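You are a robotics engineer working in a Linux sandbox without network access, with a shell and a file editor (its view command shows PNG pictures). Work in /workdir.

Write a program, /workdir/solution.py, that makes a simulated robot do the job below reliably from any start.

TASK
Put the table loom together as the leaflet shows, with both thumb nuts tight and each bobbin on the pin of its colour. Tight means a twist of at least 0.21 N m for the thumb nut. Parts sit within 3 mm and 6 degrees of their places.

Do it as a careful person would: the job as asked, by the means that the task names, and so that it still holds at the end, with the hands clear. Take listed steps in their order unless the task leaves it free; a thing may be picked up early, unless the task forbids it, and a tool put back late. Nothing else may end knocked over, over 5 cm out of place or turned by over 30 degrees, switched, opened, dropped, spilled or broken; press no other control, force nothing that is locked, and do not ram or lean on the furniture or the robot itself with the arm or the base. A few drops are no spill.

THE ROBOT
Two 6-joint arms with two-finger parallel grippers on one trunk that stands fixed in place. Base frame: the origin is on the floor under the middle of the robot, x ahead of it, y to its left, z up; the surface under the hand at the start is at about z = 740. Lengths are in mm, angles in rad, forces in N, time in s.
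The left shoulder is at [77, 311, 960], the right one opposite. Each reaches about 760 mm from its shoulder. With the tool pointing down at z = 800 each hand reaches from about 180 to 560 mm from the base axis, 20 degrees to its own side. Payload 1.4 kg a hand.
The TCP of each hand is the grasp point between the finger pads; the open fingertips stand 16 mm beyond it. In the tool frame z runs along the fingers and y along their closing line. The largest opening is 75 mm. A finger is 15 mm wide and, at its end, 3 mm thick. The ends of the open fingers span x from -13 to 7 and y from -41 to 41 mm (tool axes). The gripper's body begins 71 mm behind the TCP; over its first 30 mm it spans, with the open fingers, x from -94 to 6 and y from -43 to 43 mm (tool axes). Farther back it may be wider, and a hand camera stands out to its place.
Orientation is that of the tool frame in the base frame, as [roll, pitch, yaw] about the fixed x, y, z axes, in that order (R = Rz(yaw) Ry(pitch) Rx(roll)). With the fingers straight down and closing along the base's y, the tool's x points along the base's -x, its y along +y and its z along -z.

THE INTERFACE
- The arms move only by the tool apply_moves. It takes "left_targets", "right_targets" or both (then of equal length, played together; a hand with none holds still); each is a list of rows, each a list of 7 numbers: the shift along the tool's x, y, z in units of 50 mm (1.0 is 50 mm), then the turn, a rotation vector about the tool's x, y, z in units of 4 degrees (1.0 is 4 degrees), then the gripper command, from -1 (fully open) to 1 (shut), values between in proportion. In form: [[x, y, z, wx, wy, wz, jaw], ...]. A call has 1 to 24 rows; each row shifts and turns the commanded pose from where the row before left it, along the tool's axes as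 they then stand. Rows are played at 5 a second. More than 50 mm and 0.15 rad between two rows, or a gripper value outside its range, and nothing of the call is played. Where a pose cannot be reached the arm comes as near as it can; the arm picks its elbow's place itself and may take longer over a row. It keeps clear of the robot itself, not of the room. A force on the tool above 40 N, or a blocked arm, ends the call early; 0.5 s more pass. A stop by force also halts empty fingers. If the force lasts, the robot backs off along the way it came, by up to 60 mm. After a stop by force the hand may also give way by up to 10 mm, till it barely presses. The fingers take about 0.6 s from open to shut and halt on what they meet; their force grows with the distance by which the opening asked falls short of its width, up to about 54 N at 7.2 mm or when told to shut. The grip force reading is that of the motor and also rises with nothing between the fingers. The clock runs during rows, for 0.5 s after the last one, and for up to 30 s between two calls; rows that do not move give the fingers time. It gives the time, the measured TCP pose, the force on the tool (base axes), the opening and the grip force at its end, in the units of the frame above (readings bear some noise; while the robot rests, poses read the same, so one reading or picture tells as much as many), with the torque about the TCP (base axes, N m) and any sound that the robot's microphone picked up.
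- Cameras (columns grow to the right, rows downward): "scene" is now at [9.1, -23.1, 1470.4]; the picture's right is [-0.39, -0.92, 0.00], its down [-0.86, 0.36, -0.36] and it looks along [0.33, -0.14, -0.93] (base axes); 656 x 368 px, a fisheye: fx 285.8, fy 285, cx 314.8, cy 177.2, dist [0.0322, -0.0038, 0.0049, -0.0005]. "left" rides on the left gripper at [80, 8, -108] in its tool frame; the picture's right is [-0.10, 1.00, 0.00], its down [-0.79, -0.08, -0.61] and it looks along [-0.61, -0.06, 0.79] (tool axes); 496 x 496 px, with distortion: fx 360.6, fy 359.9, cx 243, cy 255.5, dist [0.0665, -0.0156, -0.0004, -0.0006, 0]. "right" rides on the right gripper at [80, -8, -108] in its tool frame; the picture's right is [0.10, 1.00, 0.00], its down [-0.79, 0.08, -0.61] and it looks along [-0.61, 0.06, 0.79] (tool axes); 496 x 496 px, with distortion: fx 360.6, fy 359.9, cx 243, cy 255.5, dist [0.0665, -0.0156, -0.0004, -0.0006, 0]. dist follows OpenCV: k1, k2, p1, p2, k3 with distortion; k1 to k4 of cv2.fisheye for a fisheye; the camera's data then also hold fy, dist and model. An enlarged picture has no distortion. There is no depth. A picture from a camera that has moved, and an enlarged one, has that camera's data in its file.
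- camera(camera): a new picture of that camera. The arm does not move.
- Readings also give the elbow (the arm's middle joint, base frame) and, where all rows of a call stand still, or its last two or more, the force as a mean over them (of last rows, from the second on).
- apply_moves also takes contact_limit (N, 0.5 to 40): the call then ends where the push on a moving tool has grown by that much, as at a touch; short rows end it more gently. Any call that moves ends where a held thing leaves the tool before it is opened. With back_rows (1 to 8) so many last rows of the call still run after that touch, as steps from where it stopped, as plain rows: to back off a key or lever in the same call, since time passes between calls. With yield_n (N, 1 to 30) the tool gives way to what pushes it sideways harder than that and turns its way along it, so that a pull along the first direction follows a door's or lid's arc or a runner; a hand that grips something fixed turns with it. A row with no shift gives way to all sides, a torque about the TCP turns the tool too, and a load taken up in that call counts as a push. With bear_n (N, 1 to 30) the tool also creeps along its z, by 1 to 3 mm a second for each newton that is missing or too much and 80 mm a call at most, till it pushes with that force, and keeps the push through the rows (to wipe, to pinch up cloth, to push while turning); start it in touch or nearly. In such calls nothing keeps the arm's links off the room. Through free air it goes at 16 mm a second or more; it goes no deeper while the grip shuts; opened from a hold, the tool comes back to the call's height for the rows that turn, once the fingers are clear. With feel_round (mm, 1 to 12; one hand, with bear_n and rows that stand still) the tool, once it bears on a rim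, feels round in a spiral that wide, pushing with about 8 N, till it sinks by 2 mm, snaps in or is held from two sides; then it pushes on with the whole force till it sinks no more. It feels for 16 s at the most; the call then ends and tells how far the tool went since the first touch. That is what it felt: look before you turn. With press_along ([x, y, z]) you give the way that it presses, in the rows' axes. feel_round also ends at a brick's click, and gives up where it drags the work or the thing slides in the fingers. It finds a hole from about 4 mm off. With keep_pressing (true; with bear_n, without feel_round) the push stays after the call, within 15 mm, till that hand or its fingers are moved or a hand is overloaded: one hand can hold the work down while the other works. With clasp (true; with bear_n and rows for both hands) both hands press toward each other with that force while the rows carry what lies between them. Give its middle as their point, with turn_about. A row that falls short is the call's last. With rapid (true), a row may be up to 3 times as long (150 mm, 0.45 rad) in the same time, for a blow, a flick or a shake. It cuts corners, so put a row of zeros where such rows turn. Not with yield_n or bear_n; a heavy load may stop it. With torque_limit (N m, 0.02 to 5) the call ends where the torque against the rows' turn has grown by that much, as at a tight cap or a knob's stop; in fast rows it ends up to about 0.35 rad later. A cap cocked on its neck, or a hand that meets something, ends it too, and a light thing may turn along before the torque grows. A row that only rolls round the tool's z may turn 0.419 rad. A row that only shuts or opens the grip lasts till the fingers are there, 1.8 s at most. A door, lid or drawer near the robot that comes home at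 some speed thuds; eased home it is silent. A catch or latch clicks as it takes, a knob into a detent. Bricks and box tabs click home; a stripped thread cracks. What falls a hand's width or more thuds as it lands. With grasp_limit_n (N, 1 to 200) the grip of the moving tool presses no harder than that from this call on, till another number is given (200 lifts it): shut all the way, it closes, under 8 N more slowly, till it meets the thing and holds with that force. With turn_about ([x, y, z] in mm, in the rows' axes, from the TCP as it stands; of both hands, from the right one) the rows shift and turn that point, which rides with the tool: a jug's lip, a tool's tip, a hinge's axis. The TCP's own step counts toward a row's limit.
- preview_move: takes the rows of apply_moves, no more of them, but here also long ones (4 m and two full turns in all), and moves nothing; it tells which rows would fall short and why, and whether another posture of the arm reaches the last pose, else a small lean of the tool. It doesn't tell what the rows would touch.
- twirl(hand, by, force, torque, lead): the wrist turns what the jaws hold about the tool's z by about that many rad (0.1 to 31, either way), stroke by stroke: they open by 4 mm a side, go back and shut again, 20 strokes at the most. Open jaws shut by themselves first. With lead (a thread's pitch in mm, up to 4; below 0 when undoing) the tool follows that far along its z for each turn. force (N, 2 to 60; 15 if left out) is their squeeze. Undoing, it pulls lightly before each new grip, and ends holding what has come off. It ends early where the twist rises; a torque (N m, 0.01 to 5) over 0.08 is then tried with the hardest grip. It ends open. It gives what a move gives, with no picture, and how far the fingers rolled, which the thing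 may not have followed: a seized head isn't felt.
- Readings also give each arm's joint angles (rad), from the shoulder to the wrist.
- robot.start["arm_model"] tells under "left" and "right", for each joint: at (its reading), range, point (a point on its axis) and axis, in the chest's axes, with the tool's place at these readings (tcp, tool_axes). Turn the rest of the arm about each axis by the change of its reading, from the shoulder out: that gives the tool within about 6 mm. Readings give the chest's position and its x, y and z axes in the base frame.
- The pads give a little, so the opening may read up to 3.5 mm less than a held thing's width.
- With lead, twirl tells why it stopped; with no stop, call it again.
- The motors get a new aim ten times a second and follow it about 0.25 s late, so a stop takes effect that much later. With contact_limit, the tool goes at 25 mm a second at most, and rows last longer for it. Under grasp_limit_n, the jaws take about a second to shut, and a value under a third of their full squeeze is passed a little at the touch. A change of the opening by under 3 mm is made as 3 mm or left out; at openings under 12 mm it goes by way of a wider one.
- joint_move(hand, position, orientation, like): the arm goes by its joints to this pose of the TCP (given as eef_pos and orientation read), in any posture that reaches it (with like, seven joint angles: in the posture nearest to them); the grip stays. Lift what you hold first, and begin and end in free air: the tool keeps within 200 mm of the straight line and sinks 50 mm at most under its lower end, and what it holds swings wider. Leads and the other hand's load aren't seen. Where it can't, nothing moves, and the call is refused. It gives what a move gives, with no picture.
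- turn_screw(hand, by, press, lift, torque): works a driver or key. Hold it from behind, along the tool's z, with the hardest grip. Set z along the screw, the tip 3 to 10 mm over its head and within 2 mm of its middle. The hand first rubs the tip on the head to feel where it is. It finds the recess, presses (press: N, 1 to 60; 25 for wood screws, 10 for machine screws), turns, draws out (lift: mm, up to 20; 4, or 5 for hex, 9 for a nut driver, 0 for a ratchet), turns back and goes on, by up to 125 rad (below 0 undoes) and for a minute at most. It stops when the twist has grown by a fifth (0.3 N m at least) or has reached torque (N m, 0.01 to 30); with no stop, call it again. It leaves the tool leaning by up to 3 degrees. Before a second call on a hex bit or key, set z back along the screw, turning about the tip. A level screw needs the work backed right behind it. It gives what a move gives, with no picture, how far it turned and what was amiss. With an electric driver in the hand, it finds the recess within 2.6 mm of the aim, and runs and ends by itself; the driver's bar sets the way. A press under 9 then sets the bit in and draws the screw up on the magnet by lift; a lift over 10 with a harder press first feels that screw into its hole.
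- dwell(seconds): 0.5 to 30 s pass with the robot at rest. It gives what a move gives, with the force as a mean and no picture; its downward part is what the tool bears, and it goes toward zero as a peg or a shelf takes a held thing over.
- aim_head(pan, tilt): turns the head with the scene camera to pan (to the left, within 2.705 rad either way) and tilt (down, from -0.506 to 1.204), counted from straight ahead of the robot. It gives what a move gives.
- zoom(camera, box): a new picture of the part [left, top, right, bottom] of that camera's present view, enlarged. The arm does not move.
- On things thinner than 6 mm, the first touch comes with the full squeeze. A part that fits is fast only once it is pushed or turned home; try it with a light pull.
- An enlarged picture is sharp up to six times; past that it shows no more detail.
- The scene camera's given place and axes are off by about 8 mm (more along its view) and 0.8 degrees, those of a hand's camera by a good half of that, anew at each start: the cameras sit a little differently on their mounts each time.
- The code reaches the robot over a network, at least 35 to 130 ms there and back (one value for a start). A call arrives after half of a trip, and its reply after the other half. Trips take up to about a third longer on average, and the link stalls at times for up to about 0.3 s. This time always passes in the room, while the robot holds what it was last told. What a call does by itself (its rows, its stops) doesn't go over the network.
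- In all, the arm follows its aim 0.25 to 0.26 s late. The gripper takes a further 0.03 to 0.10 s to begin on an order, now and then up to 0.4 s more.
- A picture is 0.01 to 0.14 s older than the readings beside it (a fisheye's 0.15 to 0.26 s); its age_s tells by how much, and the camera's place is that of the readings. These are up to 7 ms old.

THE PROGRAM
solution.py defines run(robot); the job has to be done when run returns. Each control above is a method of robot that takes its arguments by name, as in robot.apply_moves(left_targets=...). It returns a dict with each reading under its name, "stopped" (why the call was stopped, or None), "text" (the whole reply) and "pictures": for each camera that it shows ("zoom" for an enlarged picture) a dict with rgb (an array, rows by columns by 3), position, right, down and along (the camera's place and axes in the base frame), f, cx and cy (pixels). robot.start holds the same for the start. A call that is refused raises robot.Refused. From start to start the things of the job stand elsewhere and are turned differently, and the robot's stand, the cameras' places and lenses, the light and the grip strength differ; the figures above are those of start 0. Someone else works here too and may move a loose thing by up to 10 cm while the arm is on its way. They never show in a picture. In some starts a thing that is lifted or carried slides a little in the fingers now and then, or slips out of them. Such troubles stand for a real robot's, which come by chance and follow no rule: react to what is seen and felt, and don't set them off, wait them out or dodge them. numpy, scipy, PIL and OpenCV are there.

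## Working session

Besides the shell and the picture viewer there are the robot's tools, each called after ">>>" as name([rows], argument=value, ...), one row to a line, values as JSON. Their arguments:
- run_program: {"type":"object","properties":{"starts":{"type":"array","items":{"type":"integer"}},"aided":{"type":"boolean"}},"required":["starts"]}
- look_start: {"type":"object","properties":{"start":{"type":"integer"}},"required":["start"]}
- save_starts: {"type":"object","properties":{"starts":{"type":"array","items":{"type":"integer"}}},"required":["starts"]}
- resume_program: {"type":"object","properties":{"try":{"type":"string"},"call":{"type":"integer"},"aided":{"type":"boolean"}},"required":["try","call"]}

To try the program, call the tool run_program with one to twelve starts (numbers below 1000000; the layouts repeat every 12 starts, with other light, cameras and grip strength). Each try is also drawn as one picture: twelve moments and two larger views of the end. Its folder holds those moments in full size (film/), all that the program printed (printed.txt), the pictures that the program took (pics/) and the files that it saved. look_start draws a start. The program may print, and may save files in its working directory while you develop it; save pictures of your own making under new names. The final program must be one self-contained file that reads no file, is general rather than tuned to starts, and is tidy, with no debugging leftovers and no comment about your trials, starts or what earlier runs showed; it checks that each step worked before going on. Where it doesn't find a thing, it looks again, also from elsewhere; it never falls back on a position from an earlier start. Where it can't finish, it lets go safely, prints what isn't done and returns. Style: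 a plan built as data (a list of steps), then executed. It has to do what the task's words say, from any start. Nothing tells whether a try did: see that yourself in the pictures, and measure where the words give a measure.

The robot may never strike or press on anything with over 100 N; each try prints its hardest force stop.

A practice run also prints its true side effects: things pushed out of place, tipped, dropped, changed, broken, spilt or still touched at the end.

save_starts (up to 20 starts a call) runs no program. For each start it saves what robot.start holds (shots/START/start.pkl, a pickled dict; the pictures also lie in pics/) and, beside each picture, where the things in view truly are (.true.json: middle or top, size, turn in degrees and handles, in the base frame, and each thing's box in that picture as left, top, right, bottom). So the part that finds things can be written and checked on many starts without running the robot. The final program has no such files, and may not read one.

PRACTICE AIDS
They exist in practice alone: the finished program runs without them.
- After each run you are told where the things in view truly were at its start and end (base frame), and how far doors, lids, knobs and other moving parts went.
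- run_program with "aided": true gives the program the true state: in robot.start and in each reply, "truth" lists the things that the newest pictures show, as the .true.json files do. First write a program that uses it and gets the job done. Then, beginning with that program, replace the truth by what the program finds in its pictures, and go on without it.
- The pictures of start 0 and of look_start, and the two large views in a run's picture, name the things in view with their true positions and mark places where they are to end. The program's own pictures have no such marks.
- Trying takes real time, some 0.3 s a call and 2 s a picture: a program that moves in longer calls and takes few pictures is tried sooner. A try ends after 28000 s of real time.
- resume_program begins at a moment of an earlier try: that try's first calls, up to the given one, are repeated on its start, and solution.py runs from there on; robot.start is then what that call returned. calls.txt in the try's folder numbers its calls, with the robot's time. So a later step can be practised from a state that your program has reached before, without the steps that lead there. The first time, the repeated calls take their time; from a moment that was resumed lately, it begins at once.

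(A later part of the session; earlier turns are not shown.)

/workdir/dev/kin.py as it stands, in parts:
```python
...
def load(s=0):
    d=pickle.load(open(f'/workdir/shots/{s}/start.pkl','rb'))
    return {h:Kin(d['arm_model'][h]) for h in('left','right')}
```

```bash
cd /workdir && cat src/70_builder* src/75_nuts* src/90_plan*
```

```text
# ---------------------------------------------------------------------------
# Picking and placing
# ---------------------------------------------------------------------------

class Setback(Exception):
    """Something did not go as meant; the step is begun again from what is then seen."""


class Seat:
    """Where a part is to sit: on what (None: the table), how deep it goes in, and the half sizes of a tight mouth."""

    def __init__(self, base, local, depth=0.0, mouth=None):
        self.base, self.local, self.depth, self.mouth = base, local, depth, mouth

    @property
    def world(self):
        return self.local if self.base is None else self.base.world @ self.local

    def alike(self, turn):
        return Seat(self.base, self.local @ turn, self.depth, self.mouth)


class Leg:
    """One carrying of a part: the arm, the grip's number, the part's alike turn for it, and the seat."""

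    def __init__(self, price, arm, grip, turn, seat):
        self.price, self.arm, self.grip, self.turn, self.seat = price, arm, grip, turn, seat


class Builder:
    PICK_SLACK, PLACE_SLACK = 6.0, 2.5
    REGRIP_PRICE = 1.5
    # Into a tight mouth: shift along, across and up; share of the tilt along and across; yaw; force along, across, down.
    DIP = [(-2, -2, 5, 1, 1, 0, 0, 0, 0), (-2, -2, 1.5, 1, 1, 0, 0, 0, 0), (-2, -2, -1.5, 1, 1, 0, 0, 0, 0.3),
           (-2, -2, -2, 1, 1, 0, 0, 0, 1.2), (0.5, -2, -2, 1, 1, 0, 1.2, 0, 1.2), (2.5, -2, -2, 1, 1, 0, 2.5, 0, 1.2),
           (2.5, -2, -2, 0.6, 1, 0, 2.5, 0, 1.2), (2, -2, -2, 0, 1, 0, 2.5, 0, 1.2), (2, 0.5, -2, 0, 1, 0, 2, 1.2, 1.2),
           (2, 2.5, -2, 0, 1, 0.7, 2, 2.5, 1.2), (2, 2.5, -3, 0, 0.8, -0.7, 2, 2.5, 1.5),
           (1.5, 2, -4, 0, 0.45, 0.5, 1.5, 2, 2), (1, 1, -6, 0, 0.1, -0.5, 1, 1.2, 2), (0, 0, -10, 0, 0, 0, 0, 0, 2.5),
           (0, 0, -14, 0, 0, 0, 0, 0, 3), (0, 0, -14, 0, 0, 0, 0, 0, 3)]

    def __init__(self, bench):
        self.bench = bench

    # -- choosing --

    def table(self, arm, part, where, slack, rise):
        """The prices of an arm's grips on a part at a pose, by alike turn and grip."""
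        kind = part.kind
        aside = Node('hand', self.post(self.bench.other(arm)), arm.hand.shape)
        tools = where @ kind.alike[:, None] @ kind.grips[None]
        return arm.prices(tools.reshape(-1, 4, 4), np.tile(kind.widths, len(kind.alike)), slack,
                          self.bench.obstacles(part) + [aside], rise).reshape(len(kind.alike), -1)

    def rate(self, arm, part, where, slack, rise):
        """For each grip of a part at a pose: the price of its easiest alike turn, and that turn."""
        prices = self.table(arm, part, where, slack, rise)
        return prices.min(0), part.kind.alike[prices.argmin(0)]

    def best_leg(self, part, picks, seat):
        legs = []
        for arm, (pick, turns) in zip(self.bench.arms, picks):
            if np.isfinite(pick).any():
                put, ends = self.rate(arm, part, seat.world, self.PLACE_SLACK, seat.depth + 22)
                prices = pick + put + part.kind.prices
                i = prices.argmin()
                legs.append(Leg(prices[i], arm, i, turns[i], seat.alike(ends[i])))
        return min(legs, key=lambda leg: leg.price, default=Leg(np.inf, *[None] * 4))

    def next_leg(self, part, seat, stages):
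        """The first leg of the easiest way to a seat: straight there, or by a place to grip anew."""
        def picks(where):
            return [self.rate(arm, part, where, self.PICK_SLACK, 35) for arm in self.bench.arms]

        first = picks(part.world)
        best = self.best_leg(part, first, seat)
        log(f'  direct {best.price:.1f}')  #DEV
        for stage in stages if best.price > 2 * self.REGRIP_PRICE + 2 else ():
            leg = self.best_leg(part, first, stage)
            if leg.price + self.REGRIP_PRICE < best.price:
                leg.price += self.REGRIP_PRICE + self.best_leg(part, picks(stage.world), seat).price
                best = min(best, leg, key=lambda each: each.price)
        if not np.isfinite(best.price):
            raise Setback(f'no grip brings the {part.name} to its place')
        log(f'  leg {best.price:.1f} {best.arm.name} pick', desc(best.arm, part.world @ best.turn @ part.kind.grips[best.grip]), 'put', desc(best.arm, best.seat.world @ part.kind.grips[best.grip]), 'grip', part.kind.grips[best.grip][:3, 3])  #DEV
        return best

    # -- moving --

    def go(self, arm, path, opening=None, **options):
        if not arm.play(path, opening, **options):
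            raise Setback(arm.stopped)

    def around(self, arm):
        return self.bench.obstacles(arm.held) + self.bench.other(arm).body

    def way(self, arm, goal, width):
        path = arm.route(goal, self.around(arm), max(arm.width, width))
        if path is None:
            raise Setback('there is no free way')
        return path

    def descend(self, arm, goal, up, top, bottom=0.0):
        self.go(arm, arm.descent(goal, up, top, bottom))
        if not arm.take_up_lag():
            raise Setback('something is in the way')

    def arrive(self, arm, goal, up, least, opening=None):
        """Go over a pose, as low as is well clear of everything; returns that height."""
        width = opening or arm.width
        height = arm.free_height(goal, up, width, self.around(arm), least)
        self.go(arm, self.way(arm, shifted(goal, up * (height + 18)), width), opening)
        self.descend(arm, goal, up, height + 18, height)
        return height

    def post(self, arm):
        """Where a hand stands aside, with its camera on the loom."""
        target = (self.bench.board.at if self.bench.board else np.array([560, 0, TABLE_Z])) + (15, 0, 60)
        eye = np.array([335, 0.3 * target[1] + arm.side * 455, 1060])
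        sight = rot(EZ * arm.side * 14 * DEG) @ unit(target - eye)
        across = unit(np.cross(EZ, sight))
        axes = np.array([np.cross(across, sight), across, sight]).T @ rot(EY * 25 * DEG)
        return pose(eye - axes @ arm.camera.local[:3, 3], axes)

    def park(self, arm):
        if not arm.parked:
            self.go(arm, self.way(arm, self.post(arm), OPEN), OPEN)
            arm.parked = True
            self.bench.look(arm)

    def slack(self, arm, tool, width, part, most):
        """How far the fingers can open on each side of a part."""
        things = self.bench.obstacles(part)
        for slack in np.arange(most, 2.9, -1.0):
            if clearance(arm.balls(tool[None], width, slack)[2][:, :2 * len(FINGER_POINTS)], things).min() > 1.2:
                return slack
        return self.PLACE_SLACK

    def sight(self, arm, part, doubt=None, watched=False):
        """Measure a part's pose, allowing for more if it is not as thought."""
        wider = (spread(4, 4), spread(9, 9)) if part is arm.held or watched else (spread((6, 6, 0.4), (0.3, 0.3, 5)),)
        for each in (doubt, *wider):
            before = part.local
            if self.bench.look(arm, part, each, watched) > 0.55:
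                return
            part.anchor = part.local = before
        raise Setback(f'the {part.name} is not seen')

    # -- picking --

    def straddle(self, arm, part, held, width):
        """Bring the open fingers round a part; returns how far they are then off the grip."""
        opening = width + 2 * max(self.PICK_SLACK, self.slack(arm, part.world @ held, width, part, 9))
        up = way_out(part.world @ held)
        height = self.arrive(arm, part.world @ held, up, 20, opening)
        self.sight(arm, part, None if part.parent else spread((2, 2, 0.3), (0.2, 0.2, 2)))
        for _ in range(3):
            self.descend(arm, part.world @ held, up, height)
            self.sight(arm, part)
            off = inv(held) @ inv(part.world) @ arm.hand.local
            log('  at grip, off', dg(gap(part.world @ held, arm.hand.local)))  #DEV
            if np.abs(off[:3, 3]).max() < 2.2:
                break
            height = 16
        return off

    def pick(self, arm, part, grip):
        held, width = part.kind.grips[grip], part.kind.widths[grip]
        off = self.straddle(arm, part, held, width)
        self.go(arm, [arm.aim] * 3, 0.0)
        log('  width', arm.width, 'of', width)  #DEV
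        if abs(arm.width - width + 1) > 3.5:
            raise Setback('the grip missed')
        part.parent, arm.held = arm.hand, part
        part.anchor = part.local = inv(held @ pose(off[:3, 3] * (1, 0, 1), rot(rotvec(off[:3, :3]) * EY)))
        part.cov = HELD
        self.go(arm, arm.line(raised(arm.aimed, 24), step=8))
        self.sight(arm, part)

    # -- placing --

    def dipping(self, arm, seat):
        """Poses, forces and their points by which a part enters a tight mouth.

        It comes down tilted, so that one corner dips in, and is drawn against the mouth's end and then its side.
        """
        half, axes = np.array(seat.mouth, float), self.bench.board.world[:3, :3]
        way = np.sign((arm.link.points[0] - seat.world[:3, 3]) @ axes)[:2]
        order, steps = np.argsort(-half), []
        for row in self.DIP:
            shift, share, drag = (np.array(pair)[order] * way for pair in (row[0:2], row[3:5], row[6:8]))
            tilt, low = share * np.clip(0.9 / half, 3 * DEG, 9 * DEG), axes @ np.r_[share * half, 0]
            leaning = turned(seat.world, seat.world[:3, 3] + low, axes @ (-tilt[1], tilt[0], row[5] * DEG))
            part = shifted(leaning, axes @ np.r_[shift, seat.depth + row[2]])
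            steps.append((part, axes @ np.r_[drag, -row[8]], part[:3, 3] + low))
        return steps

    def lowering(self, seat):
        """Poses, forces and their points by which a part goes into a seat that leads it."""
        heights = np.r_[np.linspace(seat.depth + 5, 0, 2 + int(seat.depth // 4)), 0, 0]
        return [(raised(seat.world, h), -EZ * (h == 0), seat.world[:3, 3]) for h in heights]

    def rocking(self, seat, height):
        """Poses, forces and their points by which a part that is partly in is worked home."""
        steps = []
        for i, a in enumerate(np.arange(12) * np.pi / 3):
            out = np.array([np.cos(a), np.sin(a), 0]) * (i < 10)
            part = raised(nudge(seat.world, np.r_[out, np.cross(out, EZ) * DEG]), height * max(0, 1 - i / 8))
            steps.append((part, 1.2 * out - 3 * EZ, part[:3, 3]))
        return steps

    def press(self, arm, seat, steps):
        """Lead the held part through some steps in touch; returns how high it then is over its seat."""
        tools = [part @ inv(arm.held.local) for part, _, _ in steps]
        pushes = [np.r_[force, np.cross(point - tool[:3, 3], force)] for tool, (_, force, point) in zip(tools, steps)]
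        self.go(arm, [arm.calibration.aim(tool) for tool in tools], pushes=pushes, steady=True)
        log('  pressed, off', dg(gap(seat.world, arm.held.world)), 'F', arm.force)  #DEV
        return gap(seat.world, arm.held.world)[2]

    def place(self, arm, seat):
        part = arm.held

        def steps():
            return self.dipping(arm, seat) if seat.mouth else self.lowering(seat)

        def hover():
            return steps()[0][0] @ inv(part.local)

        height = self.arrive(arm, hover(), EZ, 14)
        self.sight(arm, part, spread(2, 3), watched=True)
        for attempt in range(8):
            self.descend(arm, hover(), EZ, height)
            self.sight(arm, part, watched=True)
            off = gap(steps()[0][0], part.world)
            log('  over seat, off', dg(off), truth_of(self.bench, part))  #DEV
            height = 18
            if np.abs(off[:2]).max() > 1.2 + 0.2 * attempt or np.abs(off[3:]).max() > DEG:
                continue
            left = self.press(arm, seat, steps()[1:])
            if left > 2 and (left < seat.depth - 3 or not seat.mouth):
                left = self.press(arm, seat, self.rocking(seat, left))
            if left < 2.5:
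                return self.release(arm, seat)
            self.go(arm, arm.line(raised(hover(), height), step=8))
        raise Setback(f'the {part.name} does not go in')

    def release(self, arm, seat):
        """Let a part go where it sits, and rise from it."""
        part, here = arm.held, arm.hand.local
        opening = arm.width + 2 * self.slack(arm, here, arm.width, part, 8)
        arm.held, part.parent = None, seat.base
        part.anchor = part.local = seat.local
        part.cov = RESTING
        arm.relax([0, 0, opening, opening, opening])
        height = arm.free_height(here, way_out(here), opening, self.around(arm), 24)
        self.go(arm, arm.line(shifted(here, way_out(here) * (height + 6)), step=10))
        self.sight(arm, part, spread(2, 2), watched=True)
        log('  released, off', dg(gap(seat.world, part.world)), truth_of(self.bench, part))  #DEV

    def carry(self, part, seat, stages):
        """Bring a part to a seat."""
        for _ in range(3):
            leg = self.next_leg(part, seat, stages)
            self.park(self.bench.other(leg.arm))
            part.anchor = part.local = part.local @ leg.turn
            self.pick(leg.arm, part, leg.grip)
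            self.place(leg.arm, leg.seat)
            if np.linalg.norm(leg.seat.world[:3, 3] - seat.world[:3, 3]) < 1:
                return
        raise Setback(f'the {part.name} does not get to its place')


# ---------------------------------------------------------------------------
# Tightening a thumb nut, stroke by stroke
# ---------------------------------------------------------------------------

class Tightener:
    SEATED = SIDE_TOP + RAIL_HEIGHT
    ON_STUD = spread((0.15, 0.15, 0.5), (0.2, 0.2, 0.01))
    LIGHT_GRIP, FULL_GRIP = 10, 200     # the light grip slips before it can do harm
    FREE, TIGHT = 0.14, 0.38            # twists as read, with room for the joints' friction
    BEAR = np.array([0, 0, -2.5, 0, 0, 0])

    def __init__(self, builder, nut):
        self.builder, self.bench, self.nut = builder, builder.bench, nut
        self.arm, self.grip, self.first, self.last = self.widest_stroke()
        self.width = nut.kind.widths[0]

    def at(self, bearing, height=None):
        """The nut's pose on its stud, turned to a bearing."""
        return self.nut.parent.world @ flat(0, 0, self.nut.local[2, 3] if height is None else height, bearing)

    def widest_stroke(self):
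        """The arm, its grip and the first and last bearing that get the most out of a stroke."""
        kind, options = self.nut.kind, []
        count = len(kind.alike)
        for arm in self.bench.arms:
            prices = np.max([self.builder.table(arm, self.nut, self.at(0, height), 3.0, 24)
                             for height in (self.SEATED, self.nut.local[2, 3])], 0)
            gains = 1 - (prices + kind.prices) / 12
            for grip in np.flatnonzero(np.isfinite(prices).any(0)):
                for first in np.flatnonzero(np.isfinite(prices[:, grip])):
                    steps = first - np.arange(count // 4)
                    total = np.cumsum(gains[steps, grip])
                    options.append((total.max(), arm, grip, steps[:total.argmax() + 1] * 2 * np.pi / count))
        best = max(options, key=lambda option: option[0], default=(0,))
        if best[0] < 2:
            raise Setback('no hand can turn the nut')
        log('  stroke', round(best[0], 1), best[1].name, len(best[3]), desc(best[1], self.at(best[3][0]) @ kind.grips[best[2]]), '->', desc(best[1], self.at(best[3][-1]) @ kind.grips[best[2]]), (kind.grips[best[2]] @ np.r_[PAD_MIDDLE, 1])[:3])  #DEV
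        return best[1], kind.grips[best[2]], best[3][0], best[3][-1]

    def path(self, first, last, step=0.135):
        bearings = np.linspace(first, last, 1 + int(np.ceil(abs(last - first) / step)))
        return [self.arm.calibration.aim(self.at(bearing) @ self.grip) for bearing in bearings[1:]]

    def twist(self):
        """The torque that the hand bears about the stud, in N m."""
        arm = self.arm
        return arm.torque[2] + np.cross(arm.hand.at - self.nut.at, arm.force)[2] / 1000

    def stroke(self, bearing):
        """Grip lightly, turn from a bearing to the last one, let go and swing back."""
        arm = self.arm
        turn, back = [arm.aim] + self.path(bearing, self.last), self.path(self.last, self.first)
        openings = [0.0] * len(turn) + [self.width + 2 * self.builder.PICK_SLACK] * (1 + len(back))
        pushes = np.outer([0] + [1] * len(turn) + [0] * len(back), self.BEAR)
        self.builder.go(arm, turn + turn[-1:] + back, openings, pushes=pushes, grasp_limit_n=self.LIGHT_GRIP)
        if not arm.take_up_lag():
            raise Setback('something is in the way')

    def firm_up(self):
        """Turn by small steps with the full grip while the twist rises. True once it is high enough."""
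        arm, bearing = self.arm, self.first
        self.builder.go(arm, [arm.aim], 0.0, grasp_limit_n=self.FULL_GRIP)
        if abs(arm.width - self.width + 1) > 3.5:
            raise Setback('the grip missed')
        for count, bearing in enumerate(np.arange(self.first, self.last, -2.5 * DEG)[1:]):
            self.builder.go(arm, [arm.calibration.aim(self.at(bearing) @ self.grip)], pushes=self.BEAR)
            log(f'    twist {self.twist():.2f} w {arm.width}')  #DEV
            if self.twist() > self.TIGHT:
                return True
            if count >= 2 and self.twist() < self.FREE:
                break
        self.stroke(bearing)
        return False

    def tighten(self):
        arm, nut, builder = self.arm, self.nut, self.builder
        builder.park(self.bench.other(arm))
        nut.anchor = nut.local = flat(0, 0, nut.local[2, 3], self.first)
        nut.cov = self.ON_STUD
        builder.straddle(arm, nut, self.grip, self.width)
        heights = []
        while len(heights) < 10 or heights[-1] < heights[-10] - 0.5:
            heights.append(nut.local[2, 3])
            log(f'  nut at {heights[-1] - self.SEATED:.2f}', truth_of(self.bench, nut))  #DEV
            if heights[-1] < self.SEATED + 0.5 and self.firm_up():
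                return builder.withdraw(arm)
            for _ in range(2 if heights[-1] < self.SEATED + 1 else 4):
                self.stroke(self.first)
            builder.sight(arm, nut)
        raise Setback('the nut does not go down')


# ---------------------------------------------------------------------------
# The plan, in the leaflet's order
# ---------------------------------------------------------------------------

SUNK = BOARD_TOP - TENON
ROLLER_Z = SUNK + SIDE_TOP - NOTCH_DEPTH + AXLE
ACROSS = 90 * DEG

PLAN = [
    dict(name='right side', part='side', on='board', at=flat(FRAME_X, -SIDE_Y, SUNK), depth=TENON, mouth=(65, 8)),
    dict(name='left side', part='side', on='board', at=flat(FRAME_X, SIDE_Y, SUNK), depth=TENON, mouth=(65, 8)),
    dict(name='heddle', part='heddle', on='board', at=flat(FRAME_X, 0, SUNK, ACROSS), depth=TENON, mouth=(5, 60)),
    dict(name='warp roller', part='warp roller', on='board', at=flat(FRAME_X + NOTCH_X, 0, ROLLER_Z, ACROSS),
         depth=NOTCH_DEPTH),
    dict(name='kilim roller', part='kilim roller', on='board', at=flat(FRAME_X - NOTCH_X, 0, ROLLER_Z, ACROSS),
         depth=NOTCH_DEPTH),
    dict(name='right rail', part='rail', on='right side', at=flat(0, 0, SIDE_TOP), depth=STUD_TOP - SIDE_TOP),
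    dict(name='left rail', part='rail', on='left side', at=flat(0, 0, SIDE_TOP), depth=STUD_TOP - SIDE_TOP),
    dict(name='right nut', part='nut', on='right side', at=flat(0, 0, STUD_TOP - 4), depth=4),
    dict(name='left nut', part='nut', on='left side', at=flat(0, 0, STUD_TOP - 4), depth=4),
    dict(name='yellow bobbin', part='bobbin', on='board', at=flat(PIN_X, PIN_YS[2], BOARD_TOP), depth=30),
    dict(name='blue bobbin', part='bobbin', on='board', at=flat(PIN_X, PIN_YS[1], BOARD_TOP), depth=30),
    dict(name='red bobbin', part='bobbin', on='board', at=flat(PIN_X, PIN_YS[0], BOARD_TOP), depth=30),
    dict(name='comb', part='comb', on='board', at=flat(PIN_X, COMB_Y, SUNK, ACROSS), depth=TENON, mouth=(6, 22)),
]
```

```bash
cd /workdir && cat build.py dev/hooks.py dev/e9.py dev/offline.py dev/lib.py /tmp/d.py /tmp/a.py; ls dev runs | head -120
```

```text
"""python3 build.py [final | dev [experiment file]]"""
import glob, sys
text = ''.join(open(f).read() for f in sorted(glob.glob('/workdir/src/*.py')))
if sys.argv[1] == 'final':
    text = ''.join(l for l in text.splitlines(True) if not l.rstrip().endswith('#DEV'))
else:
    text += open('/workdir/dev/hooks.py').read() + ''.join(open(f).read() for f in sys.argv[2:])
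compile(text, 'solution.py', 'exec')
open('/workdir/solution.py', 'w').write(text)


# ======================= DEV =======================
import os, pickle, time
np.set_printoptions(precision=1, suppress=True, linewidth=220)
_T = {'f': None, 'n': 0, 'calls': 0, 't0': time.time(), 'rt': 0.0, 'clock': 0}
def dg(g): return np.r_[g[:3], np.asarray(g[3:6]) / DEG]
def log(*a):
    if _T['f'] is None: _T['f'] = open('trace.txt', 'w', buffering=1)
    print(f"[{_T['calls']:3d} {time.time() - _T['t0']:4.0f}s]", *a, file=_T['f'])
def show(fit, text):
    _T['n'] += 1
    log(f"  p{_T['n']:03d}", text)
    os.makedirs('ov', exist_ok=True)
    for k, pic in enumerate(fit.pictures):
        s = 1.5
        im = cv2.resize(pic.rgb[..., ::-1], None, fx=s, fy=s, interpolation=cv2.INTER_CUBIC)
        for p in fit.probes:
            if p.picture is pic:
                for (u, v), m in zip((p.pixels() + .5) * s - .5, p.miss):
                    cv2.circle(im, (int(round(u * 8)), int(round(v * 8))), 8, (0, 255, 0) if abs(m) < 1 else (255, 0, 255), -1, cv2.LINE_AA, 3)
        cv2.imwrite(f"ov/p{_T['n']:03d}{'' if k == 0 else k}.jpg", im, [1, 88])
class Rec:
    def __init__(s, robot): s.r = robot; s.start = robot.start; s.Refused = robot.Refused; s.log = [('start', {}, robot.start)]; s.last = robot.start; s.keep = False
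    def __getattr__(s, n):
        def f(**k):
            t = time.time(); r = getattr(s.r, n)(**k); _T['calls'] += 1; _T['rt'] += time.time() - t; s.last = r
            if s.keep: s.log.append((n, k, r))
            for line in r.get('text', '').split('\n'):
                if 'sound' in line.lower() or 'heard' in line.lower(): log('  HEARD', line[:200])
            return r
        return f
def truth_survey(b):
    """Dev only: first poses from the truth, refined by the head's camera."""
    b.raise_head(); truth = [t for t in b.robot.last['truth'] if 'board' not in t['name'] and 'frame' not in t['name']]
    y = [t for t in truth if 'heddle' in t['name']][0]['centre'][1]
    truth += [dict(name='board', centre=(585, y - 165, 0), yaw=-90), dict(name='frame tray', centre=(560, y + 100, 0), yaw=-90)]
    for t in truth:
        k = [k for k in SHAPES if k in t['name']]
        if not k: continue
        k = k[0]; x, y, z = t['centre']; yaw = t['yaw'] * DEG + (np.pi / 2 if k in ('board', 'side', 'rail', 'tray') else 0)
        z0 = 759.9 if k == 'roller' else 740 if k in ('board', 'tray') else 743.6
        n = Node(t['name'], flat(x, y, z0, yaw), SHAPES[k], cov=RESTING); n.kind = b.kinds.get(t['name'], b.kinds.get(k)); b.things.append(n)
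        if k == 'board': b.board = n; n.cov = spread((.3, .3, .01), (.01, .01, .1))
    yb = b.board.at[1]
    pics = [b.glance((570, yb + d, 760)) for d in (0, 265, -260)]
    Fit(pics, b.things, [b.head], b.blockers()).run()
    f = Fit(pics, b.things, [b.head] + b.things, b.blockers()); f.refine(); show(f, 'survey')
    for n in b.things: n.anchor = n.local
    s = Shape(); s.block((155, 220), (-185, 185), (0, 260)); b.fences.append(Node('leaflet', b.board.local, s.finish()))
def save_state(b, name='state'):
    idx = lambda n: None if n is None else b.things.index(n) if n in b.things else n.name
    d = dict(calls=_T['calls'], fisheye=b.fisheye, head=b.head.local, start=b.robot.start0 if 'start0' in b.robot.__dict__ else b.robot.start,
             things=[dict(name=t.name, local=t.local, anchor=t.anchor, cov=t.cov, parent=idx(t.parent), shape=[k for k in SHAPES if SHAPES[k] is t.shape][0],
                          kind=([k for k in b.kinds if b.kinds[k] is getattr(t, 'kind', None)] + [None])[0],
                          extra={k: v for k, v in t.__dict__.items() if k in ('colour', 'mounted', 'lost', 'step')}) for t in b.things],
             fences=[(f.name, f.world, f.shape.low, f.shape.high) for f in b.fences], extra={k: v for k, v in b.__dict__.items() if k in ('pins',)},
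             arms=[dict(state=a.calibration.state, cov=a.calibration.cov, cam=a.camera.local, held=idx(a.held), sense=a.calibration.sense, hand=a.hand.local, fingers=[f.local for f in a.fingers], limbs=[f.local for f in a.limbs],
                        rest={k: v for k, v in a.__dict__.items() if isinstance(v, (np.ndarray, float, int))}) for a in b.arms])
    pickle.dump(d, open(f"{name}_{_T['calls']}.pkl", 'wb')); log('saved', name, _T['calls'])
def load_state(robot, path):
    d = pickle.load(open(path, 'rb')); robot.start = robot.start0 = d['start']; b = Bench(robot); _T['calls'] = d['calls']
    b.fisheye = d['fisheye']; b.head = Node('head', d['head'], cov=spread(8, .8)); b.__dict__.update(d['extra'])
    for t in d['things']:
        n = Node(t['name'], t['local'], SHAPES[t['shape']], cov=t['cov']); n.anchor = t['anchor']; n.kind = b.kinds.get(t['kind']); n.__dict__.update(t['extra']); b.things.append(n)
        if t['shape'] == 'board': b.board = n
    node = lambda i: None if i is None else b.things[i] if isinstance(i, int) else [a.hand for a in b.arms if a.name == i][0]
    for n, t in zip(b.things, d['things']): n.parent = node(t['parent'])
    for name, m, lo, hi in d['fences']:
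        s = Shape(); s.block(*zip(lo, hi)); b.fences.append(Node(name, m, s.finish()))
    for a, s in zip(b.arms, d['arms']):
        a.calibration.state, a.calibration.cov, a.camera.local, a.held, a.hand.local = s['state'], s['cov'], s['cam'], node(s['held']), s['hand']; a.__dict__.update(s['rest']); a.calibration.sense = s['sense']
        for f, m in zip(a.fingers + a.limbs, s['fingers'] + s['limbs']): f.local = m
    return b
def desc(arm, T):
    q, sp, room, _ = arm.calibration.inverse(T[None]); z = T[:3, 2]
    return f'{T[:3,3].round()} lean {np.degrees(np.arccos(-z[2])):.0f} az {np.degrees(np.arctan2(z[1],z[0])):.0f} tiltY {np.degrees(np.arcsin(T[2,1])):.0f} spare {sp[0]:.0f} room {room[0]:.2f}'
_run = globals().get('run')
def run(robot):
    import traceback
    _T.update(f=None, n=0, calls=0, t0=time.time(), rt=0.0)
    R = Rec(robot)
    try: (globals().get('experiment') or _run)(R)
    except Exception: log(traceback.format_exc()); print('CRASH', traceback.format_exc().split(chr(10))[-2][:150])
    finally:
        log('end; robot time', round(_T['rt']), 'cpu', round(time.process_time()), 'clock', R.last.get('clock'))
        if R.keep: pickle.dump(R.log, open('log.pkl', 'wb'))
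def truth_of(b, part):
    """truth minus estimate, of the part's middle"""
    key = [k for k in SHAPES if SHAPES[k] is part.shape][0]; mid = apply(part.world, part.shape.middle)
    ts = [t for t in b.robot.last.get('truth') or [] if key in t['name']]
    if not ts: return ''
    t = min(ts, key=lambda t: np.linalg.norm(np.array(t['centre']) - mid))
    return f"truth-est {np.array(t['centre']) - mid}"
def do_steps(b, B, names, save=True):
    done = {t.step: t for t in b.things if getattr(t, 'step', None)}; done['board'] = b.board
    for step in PLAN:
        if step['name'] in done or (names and step['name'] not in names): continue
        log('STEP', step['name'])
        seat = Seat(done[step['on']], step['at'], step['depth'], step.get('mouth'))
        parts = [t for t in b.things if t.kind is b.kinds[step['part']] and not getattr(t, 'step', None)]
        part = min(parts, key=lambda t: np.linalg.norm(t.at - seat.world[:3, 3]))
        stages = [] if 'roller' in step['name'] else [Seat(None, flat(380, 0, TABLE_Z, a * DEG)) for a in (0, 30, -30)]
        B.carry(part, seat, stages); part.step = step['name']; done[step['name']] = part
        if save: save_state(b)
def experiment(R):
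    b = Bench(R); B = Builder(b)
    for a in b.arms: b.find_mount(a)
    for a in b.arms: B.go(a, B.way(a, B.post(a), OPEN), OPEN); a.parked = True
    b.raise_head(); pickle.dump(R.last['truth'], open('truth.pkl', 'wb')); b.panorama()
    for a in b.arms: b.shoot(a)
    save_state(b)
exec(open('/workdir/dev/lib.py').read())
_h=open('/workdir/dev/hooks.py').read(); exec(_h[_h.index('def desc('):_h.index('_run =')])
class Fake:
    def __init__(s,k): s.start=pickle.load(open(f'/workdir/shots/{k}/start.pkl','rb'))
def fake_bench(k):
    import json
    b=Bench(Fake(k)); tr=json.load(open(f'/workdir/shots/{k}/pics/000_scene.true.json'))
    tr=tr['things'] if isinstance(tr,dict) and 'things' in tr else tr
    truth=[t for t in tr if 'board' not in t['name'] and 'frame' not in t['name']]
    y = [t for t in truth if 'heddle' in t['name']][0]['centre'][1]
    truth += [dict(name='board', centre=(585, y - 165, 0), yaw=-90), dict(name='frame tray', centre=(560, y + 100, 0), yaw=-90)]
    for t in truth:
        kk = [k for k in SHAPES if k in t['name']]
        if not kk: continue
        kk = kk[0]; x, y, z = t['centre']; yaw = t['yaw'] * DEG + (np.pi / 2 if kk in ('board', 'side', 'rail', 'tray') else 0)
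        z0 = 759.9 if kk == 'roller' else 740 if kk in ('board', 'tray') else 743.6
        n = Node(t['name'], flat(x, y, z0, yaw), SHAPES[kk], cov=RESTING); n.kind = b.kinds.get(t['name'], b.kinds.get(kk)); b.things.append(n)
        if kk == 'board': b.board = n
    s = Shape(); s.block((155, 220), (-185, 185), (0, 260)); b.fences.append(Node('leaflet', b.board.local, s.finish()))
    return b
def build_upto(b, name):
    done={'board':b.board}
    for step in PLAN:
        if step['name']==name: break
        seat = Seat(done[step['on']], step['at'], step['depth'], step.get('mouth'))
        parts = [t for t in b.things if t.kind is b.kinds[step['part']] and not getattr(t, 'step', None)]
        part = min(parts, key=lambda t: np.linalg.norm(t.at - seat.world[:3, 3]))
        part.parent=seat.base; part.local=seat.local; part.step=1; done[step['name']]=part
    return done
import json
exec(_h[_h.index('def save_state('):_h.index('def desc(')]); _T={'calls':0}
class _R: pass
def state(path): return load_state(_R(), path)
def picdata(path):
    d=json.load(open(path.replace('.png','.json'))); d['rgb']=cv2.imread(path)[...,::-1].copy(); return d
def pics_of(run): return sorted(p for p in glob.glob(f'/workdir/runs/{run}/pics/*zoom.png'))
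import glob,pickle,sys,time
sys.path.insert(0,'/workdir/dev')
log=print
def show(f,t): print(t)
for _f in sorted(glob.glob('/workdir/src/*.py')):
    exec(compile(open(_f).read(),_f,'exec'))
from mont import mont
np.set_printoptions(precision=2,suppress=True,linewidth=200)
def campose(d): 
    return pose(d['position'],Rotation.from_matrix(np.array([d['right'],d['down'],d['along']]).T).as_matrix())
def dg(g): return np.r_[g[:3],g[3:]/DEG]
def overlay(fit,pic,scale=2,box=None):
    im=cv2.resize(pic.rgb[...,::-1],None,fx=scale,fy=scale,interpolation=cv2.INTER_CUBIC).copy()
    for p in fit.probes:
        if p.picture is pic:
            miss=p.miss if p.miss is not None else np.zeros(len(p))
            for (u,v),m in zip((p.pixels()+.5)*scale-.5,miss):
                cv2.circle(im,(int(round(u*8)),int(round(v*8))),9,(0,255,0) if abs(m)<1 else (255,0,255),-1,cv2.LINE_AA,3)
    return im
def loadlog(run): return pickle.load(open(glob.glob(f'/workdir/runs/{run:03d}_*/log.pkl')[0],'rb'))
def true_world(truth):
    out=[]
    for t in truth:
        k=[k for k in SHAPES if k in t['name']]
        if not k: continue
        k=k[0]; x,y,z=t['centre']; yaw=t['yaw']*DEG
        if k in('board','side','rail','tray'): yaw+=np.pi/2
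        z0=z if k=='roller' else t['foot_top_z'][0]
        out.append(Node(t['name'],flat(x,y,z0,yaw),SHAPES[k],cov=spread((1,1,.05),(.05,.05,1))))
    return out
exec(open('/workdir/dev/offline.py').read())
def pano(k,run='023'):
    f=glob.glob(f'/workdir/runs/{run}_start{k}/pano_*.png')[0]; d=pickle.load(open(f[:-3]+'pkl','rb')); d['rgb']=cv2.imread(f)[...,::-1].copy()
    return Picture(d,Node('head',d['cam'],cov=spread(8,.8)))
for k in map(int,sys.argv[1:]):
    b=state(f'/workdir/runs/023_start{k}/state_16.pkl'); pic=pano(k); things=[]; body=[n for a in b.arms for n in a.body]
    for name,n,period in (('board',1,2),('tray',2,1),('side',2,1),('heddle',1,1),('roller',2,1),('rail',2,1),('comb',1,1),('bobbin',3,0),('nut',2,0)):
        s=SHAPES[name]; t=time.time(); rest=next(rests(s,[(0,0,0)]))
        c=scan(pic,s,rest,period*np.pi,things,8); t1=time.time()-t; out=[]
        for m in c:
            node=Node(name,m,s,cov=spread((4,4,1),(.3,.3,3))); cut=pic.cut(node,40)
            free=[node]+([pic.camera] if name=='board' else []); h=pic.camera.local
            f=Fit([cut],[node],free,things+body).run(count=2); out.append((f.support(node),node,pic.camera.local)); pic.camera.local=h
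        print(k,name,'%.1f %.1f'%(t1,time.time()-t-t1),' '.join('[%.0f %.0f %.0f: %.2f/%.0f]'%(*o[1].at[:2],heading(o[1].world)/DEG,*o[0]) for o in out))
        got=[]
        for sup,node,h in sorted(out,key=lambda o:-o[0][0]):
            if len(got)<n and all(np.linalg.norm(node.at-g.at)>20 for g in got):
                got.append(node)
                if name=='board': pic.camera.local=h
        things+=got
    f=Fit([pic],things,[pic.camera]+things,things+body); f.refine(); print([(t.name,round(f.support(t)[0],2)) for t in things])
    cv2.imwrite('/tmp/m.png',overlay(f,pic,1)[:560,450:2350])
exec(open('/workdir/dev/offline.py').read())
np.set_printoptions(precision=1,linewidth=250)
for k in map(int,sys.argv[1:]):
  b=fake_bench(k); B=Builder(b)
  done={'board':b.board}
  for i,step in enumerate(PLAN):
    seat = Seat(done[step['on']], step['at'], step['depth'], step.get('mouth'))
    parts = [t for t in b.things if t.kind is b.kinds[step['part']] and not getattr(t, 'step', None) and ('bobbin' not in t.name or t.name==step['name'])]
    part = min(parts, key=lambda t: np.linalg.norm(t.at - seat.world[:3, 3]))
    stages = [] if 'roller' in step['name'] else [Seat(None, flat(380, 0, TABLE_Z, a * DEG)) for a in (0,)]
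    if i>=7:
      print(k, step['name'])
      for _ in range(3):
        t=time.time()
        try: leg=B.next_leg(part,seat,stages)
        except Setback as e: print(e); break
        part.local=leg.seat.world
        if np.linalg.norm(leg.seat.world[:3, 3] - seat.world[:3, 3]) < 1: break
    part.parent=seat.base; part.local=seat.local; part.step=1; done[step['name']]=part
    if 'nut' in step['name']:
        t=time.time(); Tightener(B,part); print('   t',round(time.time()-t,1)); part.local=raised(part.local,-6)
dev:
__pycache__
calib1.py
e1.py
e2.py
e3.py
e4.py
e5.py
e6.py
e7.py
e8.py
e9.py
head0.py
hooks.py
kin.py
lib.py
mont.py
offline.py
shapefit.py
sub.py

runs:
002_start1
003_start0
004_start0
005_start0
005_start12
006_start0
007_start0
008_start0
009_start0
010_start0
011_start0
012_start0
013_start0
013_start4
014_start0
015_start0
015_start3
015_start4
016_start0
017_start0
017_start3
017_start4
018_start3
019_start3
020_start3
021_start3
022_start3
023_start12
023_start13
023_start14
023_start15
023_start16
023_start17
023_start18
023_start19
023_start20
023_start21
023_start22
023_start23
```

View /workdir/runs/023_start12/pano_14.png

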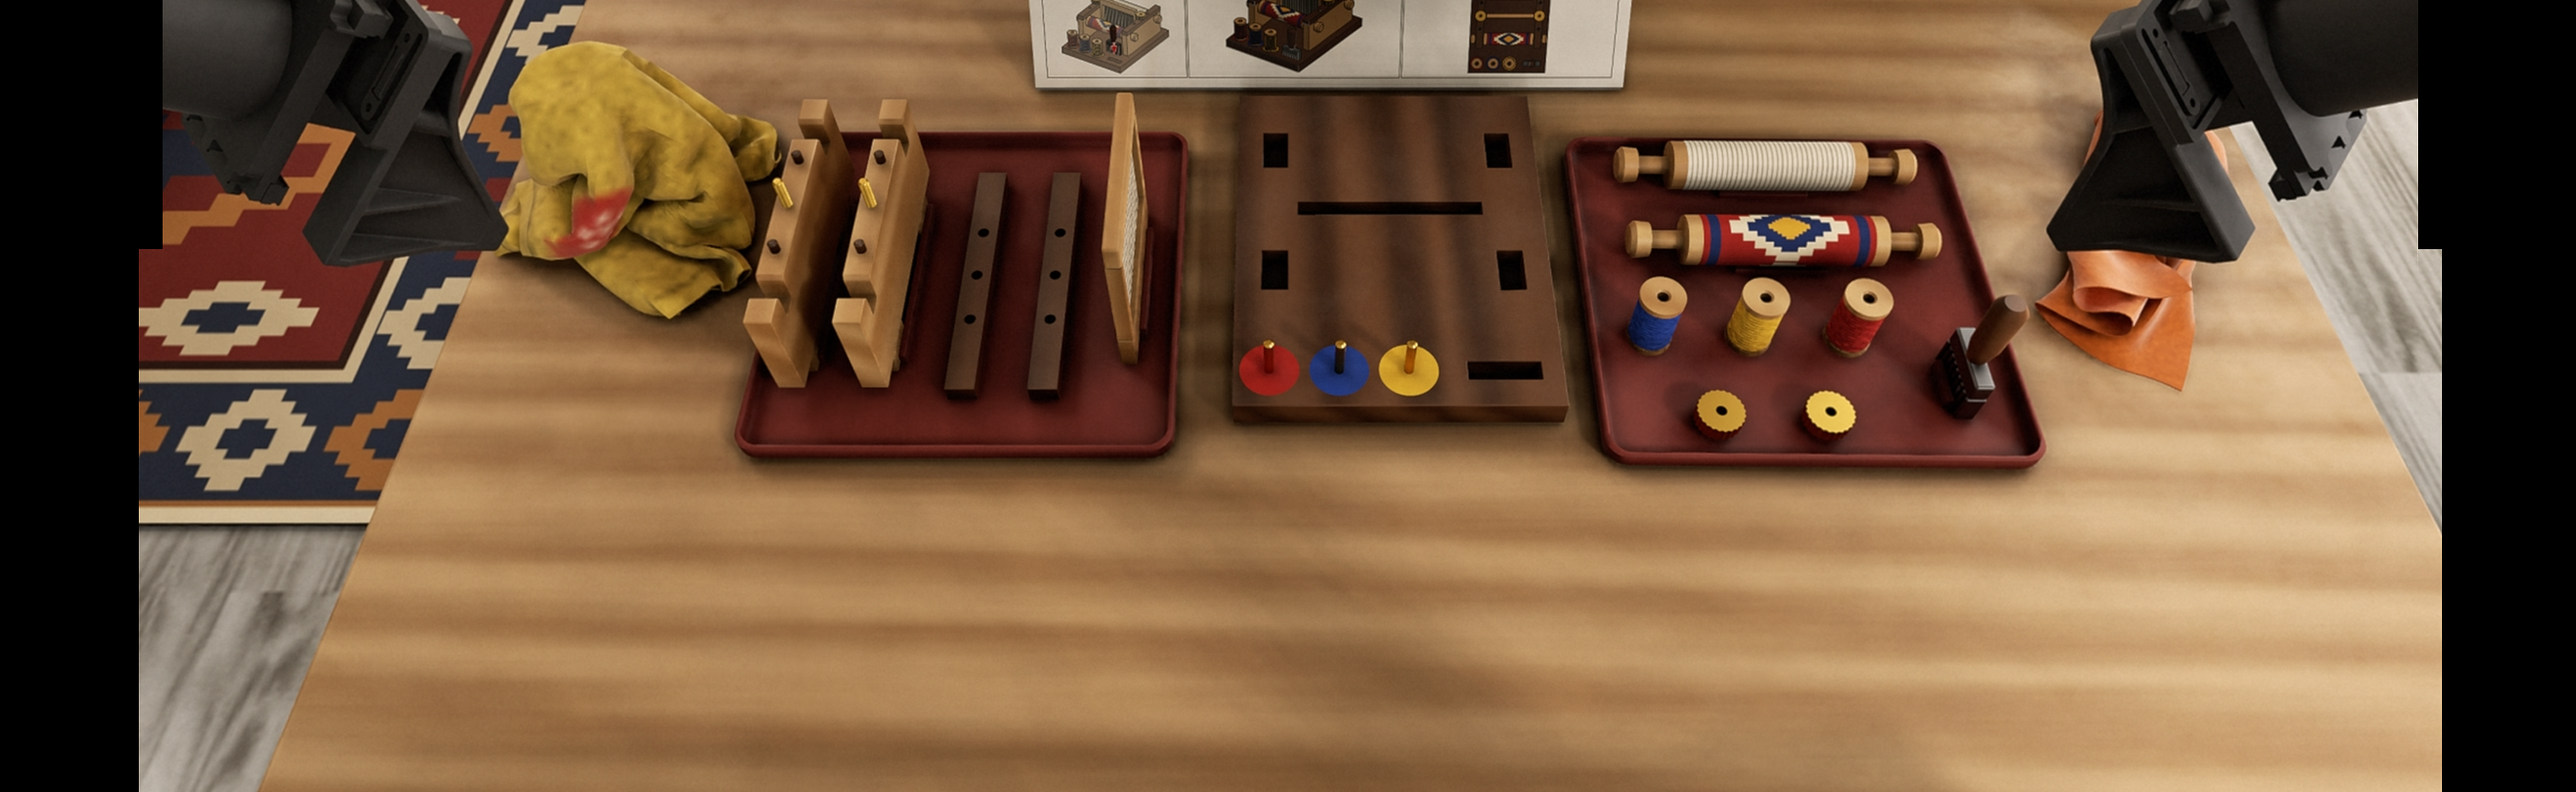

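```bash
cd /workdir && python3 -c "
import cv2,glob,numpy as np
ims=[]
for k in range(12,24):
    f=glob.glob(f'runs/023_start{k}/pano_*.png')[0]; im=cv2.imread(f)[:560,350:2400]
    ims.append(cv2.resize(im,(1025,280),interpolation=cv2.INTER_AREA))
cv2.imwrite('/tmp/m.png',np.vstack([np.hstack(ims[i:i+2]) for i in range(0,12,2)]))
"; python3 -c "
import pickle
for k in (12,13):
  for t in pickle.load(open(f'/workdir/runs/023_start{k}/truth.pkl','rb')): print(t)
" | cut -c1-260 | head -24
```

```text
{'name': 'loom side', 'centre': [560.0, 295.0, 797.0], 'size': [16.0, 170.0, 106.0], 'yaw': -90.0, 'tilt': 0, 'foot_top_z': [744.0, 850.0]}
{'name': 'top rail', 'centre': [560.0, 195.0, 750.0], 'size': [18.0, 170.0, 12.0], 'yaw': -90.0, 'tilt': 0, 'foot_top_z': [744.0, 756.0]}
{'name': 'loom side', 'centre': [560.0, 245.0, 797.0], 'size': [16.0, 170.0, 106.0], 'yaw': -90.0, 'tilt': 0, 'foot_top_z': [744.0, 850.0]}
{'name': 'top rail', 'centre': [560.0, 145.0, 750.0], 'size': [18.0, 170.0, 12.0], 'yaw': -90.0, 'tilt': 0, 'foot_top_z': [744.0, 756.0]}
{'name': 'kilim roller', 'centre': [585.0, -322.0, 760.0], 'size': [198.0, 32.0, 32.0], 'yaw': -91.0, 'tilt': 4, 'foot_top_z': [743.0, 777.0]}
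{'name': 'warp roller', 'centre': [648.0, -323.0, 760.0], 'size': [198.0, 32.0, 32.0], 'yaw': -91.0, 'tilt': 4, 'foot_top_z': [743.0, 777.0]}
{'name': 'slatted heddle', 'centre': [560.0, 95.0, 803.0], 'size': [120.0, 10.0, 118.0], 'yaw': 0.0, 'tilt': 0, 'foot_top_z': [744.0, 862.0]}
{'name': 'weaving comb', 'centre': [483.0, -411.0, 790.0], 'size': [44.0, 20.0, 92.0], 'yaw': -1.0, 'tilt': 0, 'foot_top_z': [744.0, 836.0]}
{'name': 'red bobbin', 'centre': [519.0, -353.0, 766.0], 'size': [28.0, 28.0, 45.0], 'yaw': -91.0, 'tilt': 0, 'foot_top_z': [744.0, 789.0]}
{'name': 'blue bobbin', 'centre': [521.0, -229.0, 766.0], 'size': [28.0, 28.0, 45.0], 'yaw': -91.0, 'tilt': 0, 'foot_top_z': [744.0, 789.0]}
{'name': 'yellow bobbin', 'centre': [520.0, -291.0, 766.0], 'size': [28.0, 28.0, 45.0], 'yaw': -91.0, 'tilt': 0, 'foot_top_z': [744.0, 789.0]}
{'name': 'thumb nut', 'centre': [458.0, -261.0, 751.0], 'size': [29.0, 29.0, 15.0], 'yaw': 89.0, 'tilt': 0, 'foot_top_z': [744.0, 759.0]}
{'name': 'thumb nut', 'centre': [458.0, -326.0, 751.0], 'size': [29.0, 29.0, 15.0], 'yaw': 89.0, 'tilt': 0, 'foot_top_z': [744.0, 759.0]}
{'name': 'red yarn tray', 'centre': [554.0, -322.0, 747.0], 'size': [260.0, 250.0, 14.0], 'yaw': -91.0, 'tilt': 0, 'foot_top_z': [740.0, 754.0]}
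{'name': 'yellow t-shirt', 'centre': [635.0, 434.0, 775.0], 'corners': [[531.0, 385.0, 749.0], [694.0, 355.0, 747.0], [720.0, 508.0, 746.0], [586.0, 516.0, 741.0]], 'top_z': 857.0, 'own_corners': [[656.0, 344.0, 754.0], [669.0, 429.0, 742.0], [707.0, 504.0, 74
{'name': 'red frame tray', 'centre': [560.0, 195.0, 747.0], 'size': [260.0, 250.0, 14.0], 'yaw': -90.0, 'tilt': 0, 'foot_top_z': [740.0, 754.0]}
{'name': 'loom side', 'centre': [560.0, 295.0, 797.0], 'size': [16.0, 170.0, 106.0], 'yaw': -90.0, 'tilt': 0, 'foot_top_z': [744.0, 850.0]}
{'name': 'top rail', 'centre': [560.0, 195.0, 750.0], 'size': [18.0, 170.0, 12.0], 'yaw': -90.0, 'tilt': 0, 'foot_top_z': [744.0, 756.0]}
{'name': 'loom side', 'centre': [560.0, 245.0, 797.0], 'size': [16.0, 170.0, 106.0], 'yaw': -90.0, 'tilt': 0, 'foot_top_z': [744.0, 850.0]}
{'name': 'top rail', 'centre': [560.0, 145.0, 750.0], 'size': [18.0, 170.0, 12.0], 'yaw': -90.0, 'tilt': 0, 'foot_top_z': [744.0, 756.0]}
{'name': 'kilim roller', 'centre': [585.0, -340.0, 760.0], 'size': [198.0, 32.0, 32.0], 'yaw': -91.0, 'tilt': 4, 'foot_top_z': [743.0, 777.0]}
{'name': 'warp roller', 'centre': [648.0, -342.0, 760.0], 'size': [198.0, 32.0, 32.0], 'yaw': -91.0, 'tilt': 4, 'foot_top_z': [743.0, 777.0]}
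{'name': 'slatted heddle', 'centre': [560.0, 95.0, 803.0], 'size': [120.0, 10.0, 118.0], 'yaw': 0.0, 'tilt': 0, 'foot_top_z': [744.0, 862.0]}
{'name': 'weaving comb', 'centre': [483.0, -429.0, 790.0], 'size': [44.0, 20.0, 92.0], 'yaw': -1.0, 'tilt': 0, 'foot_top_z': [744.0, 836.0]}
```

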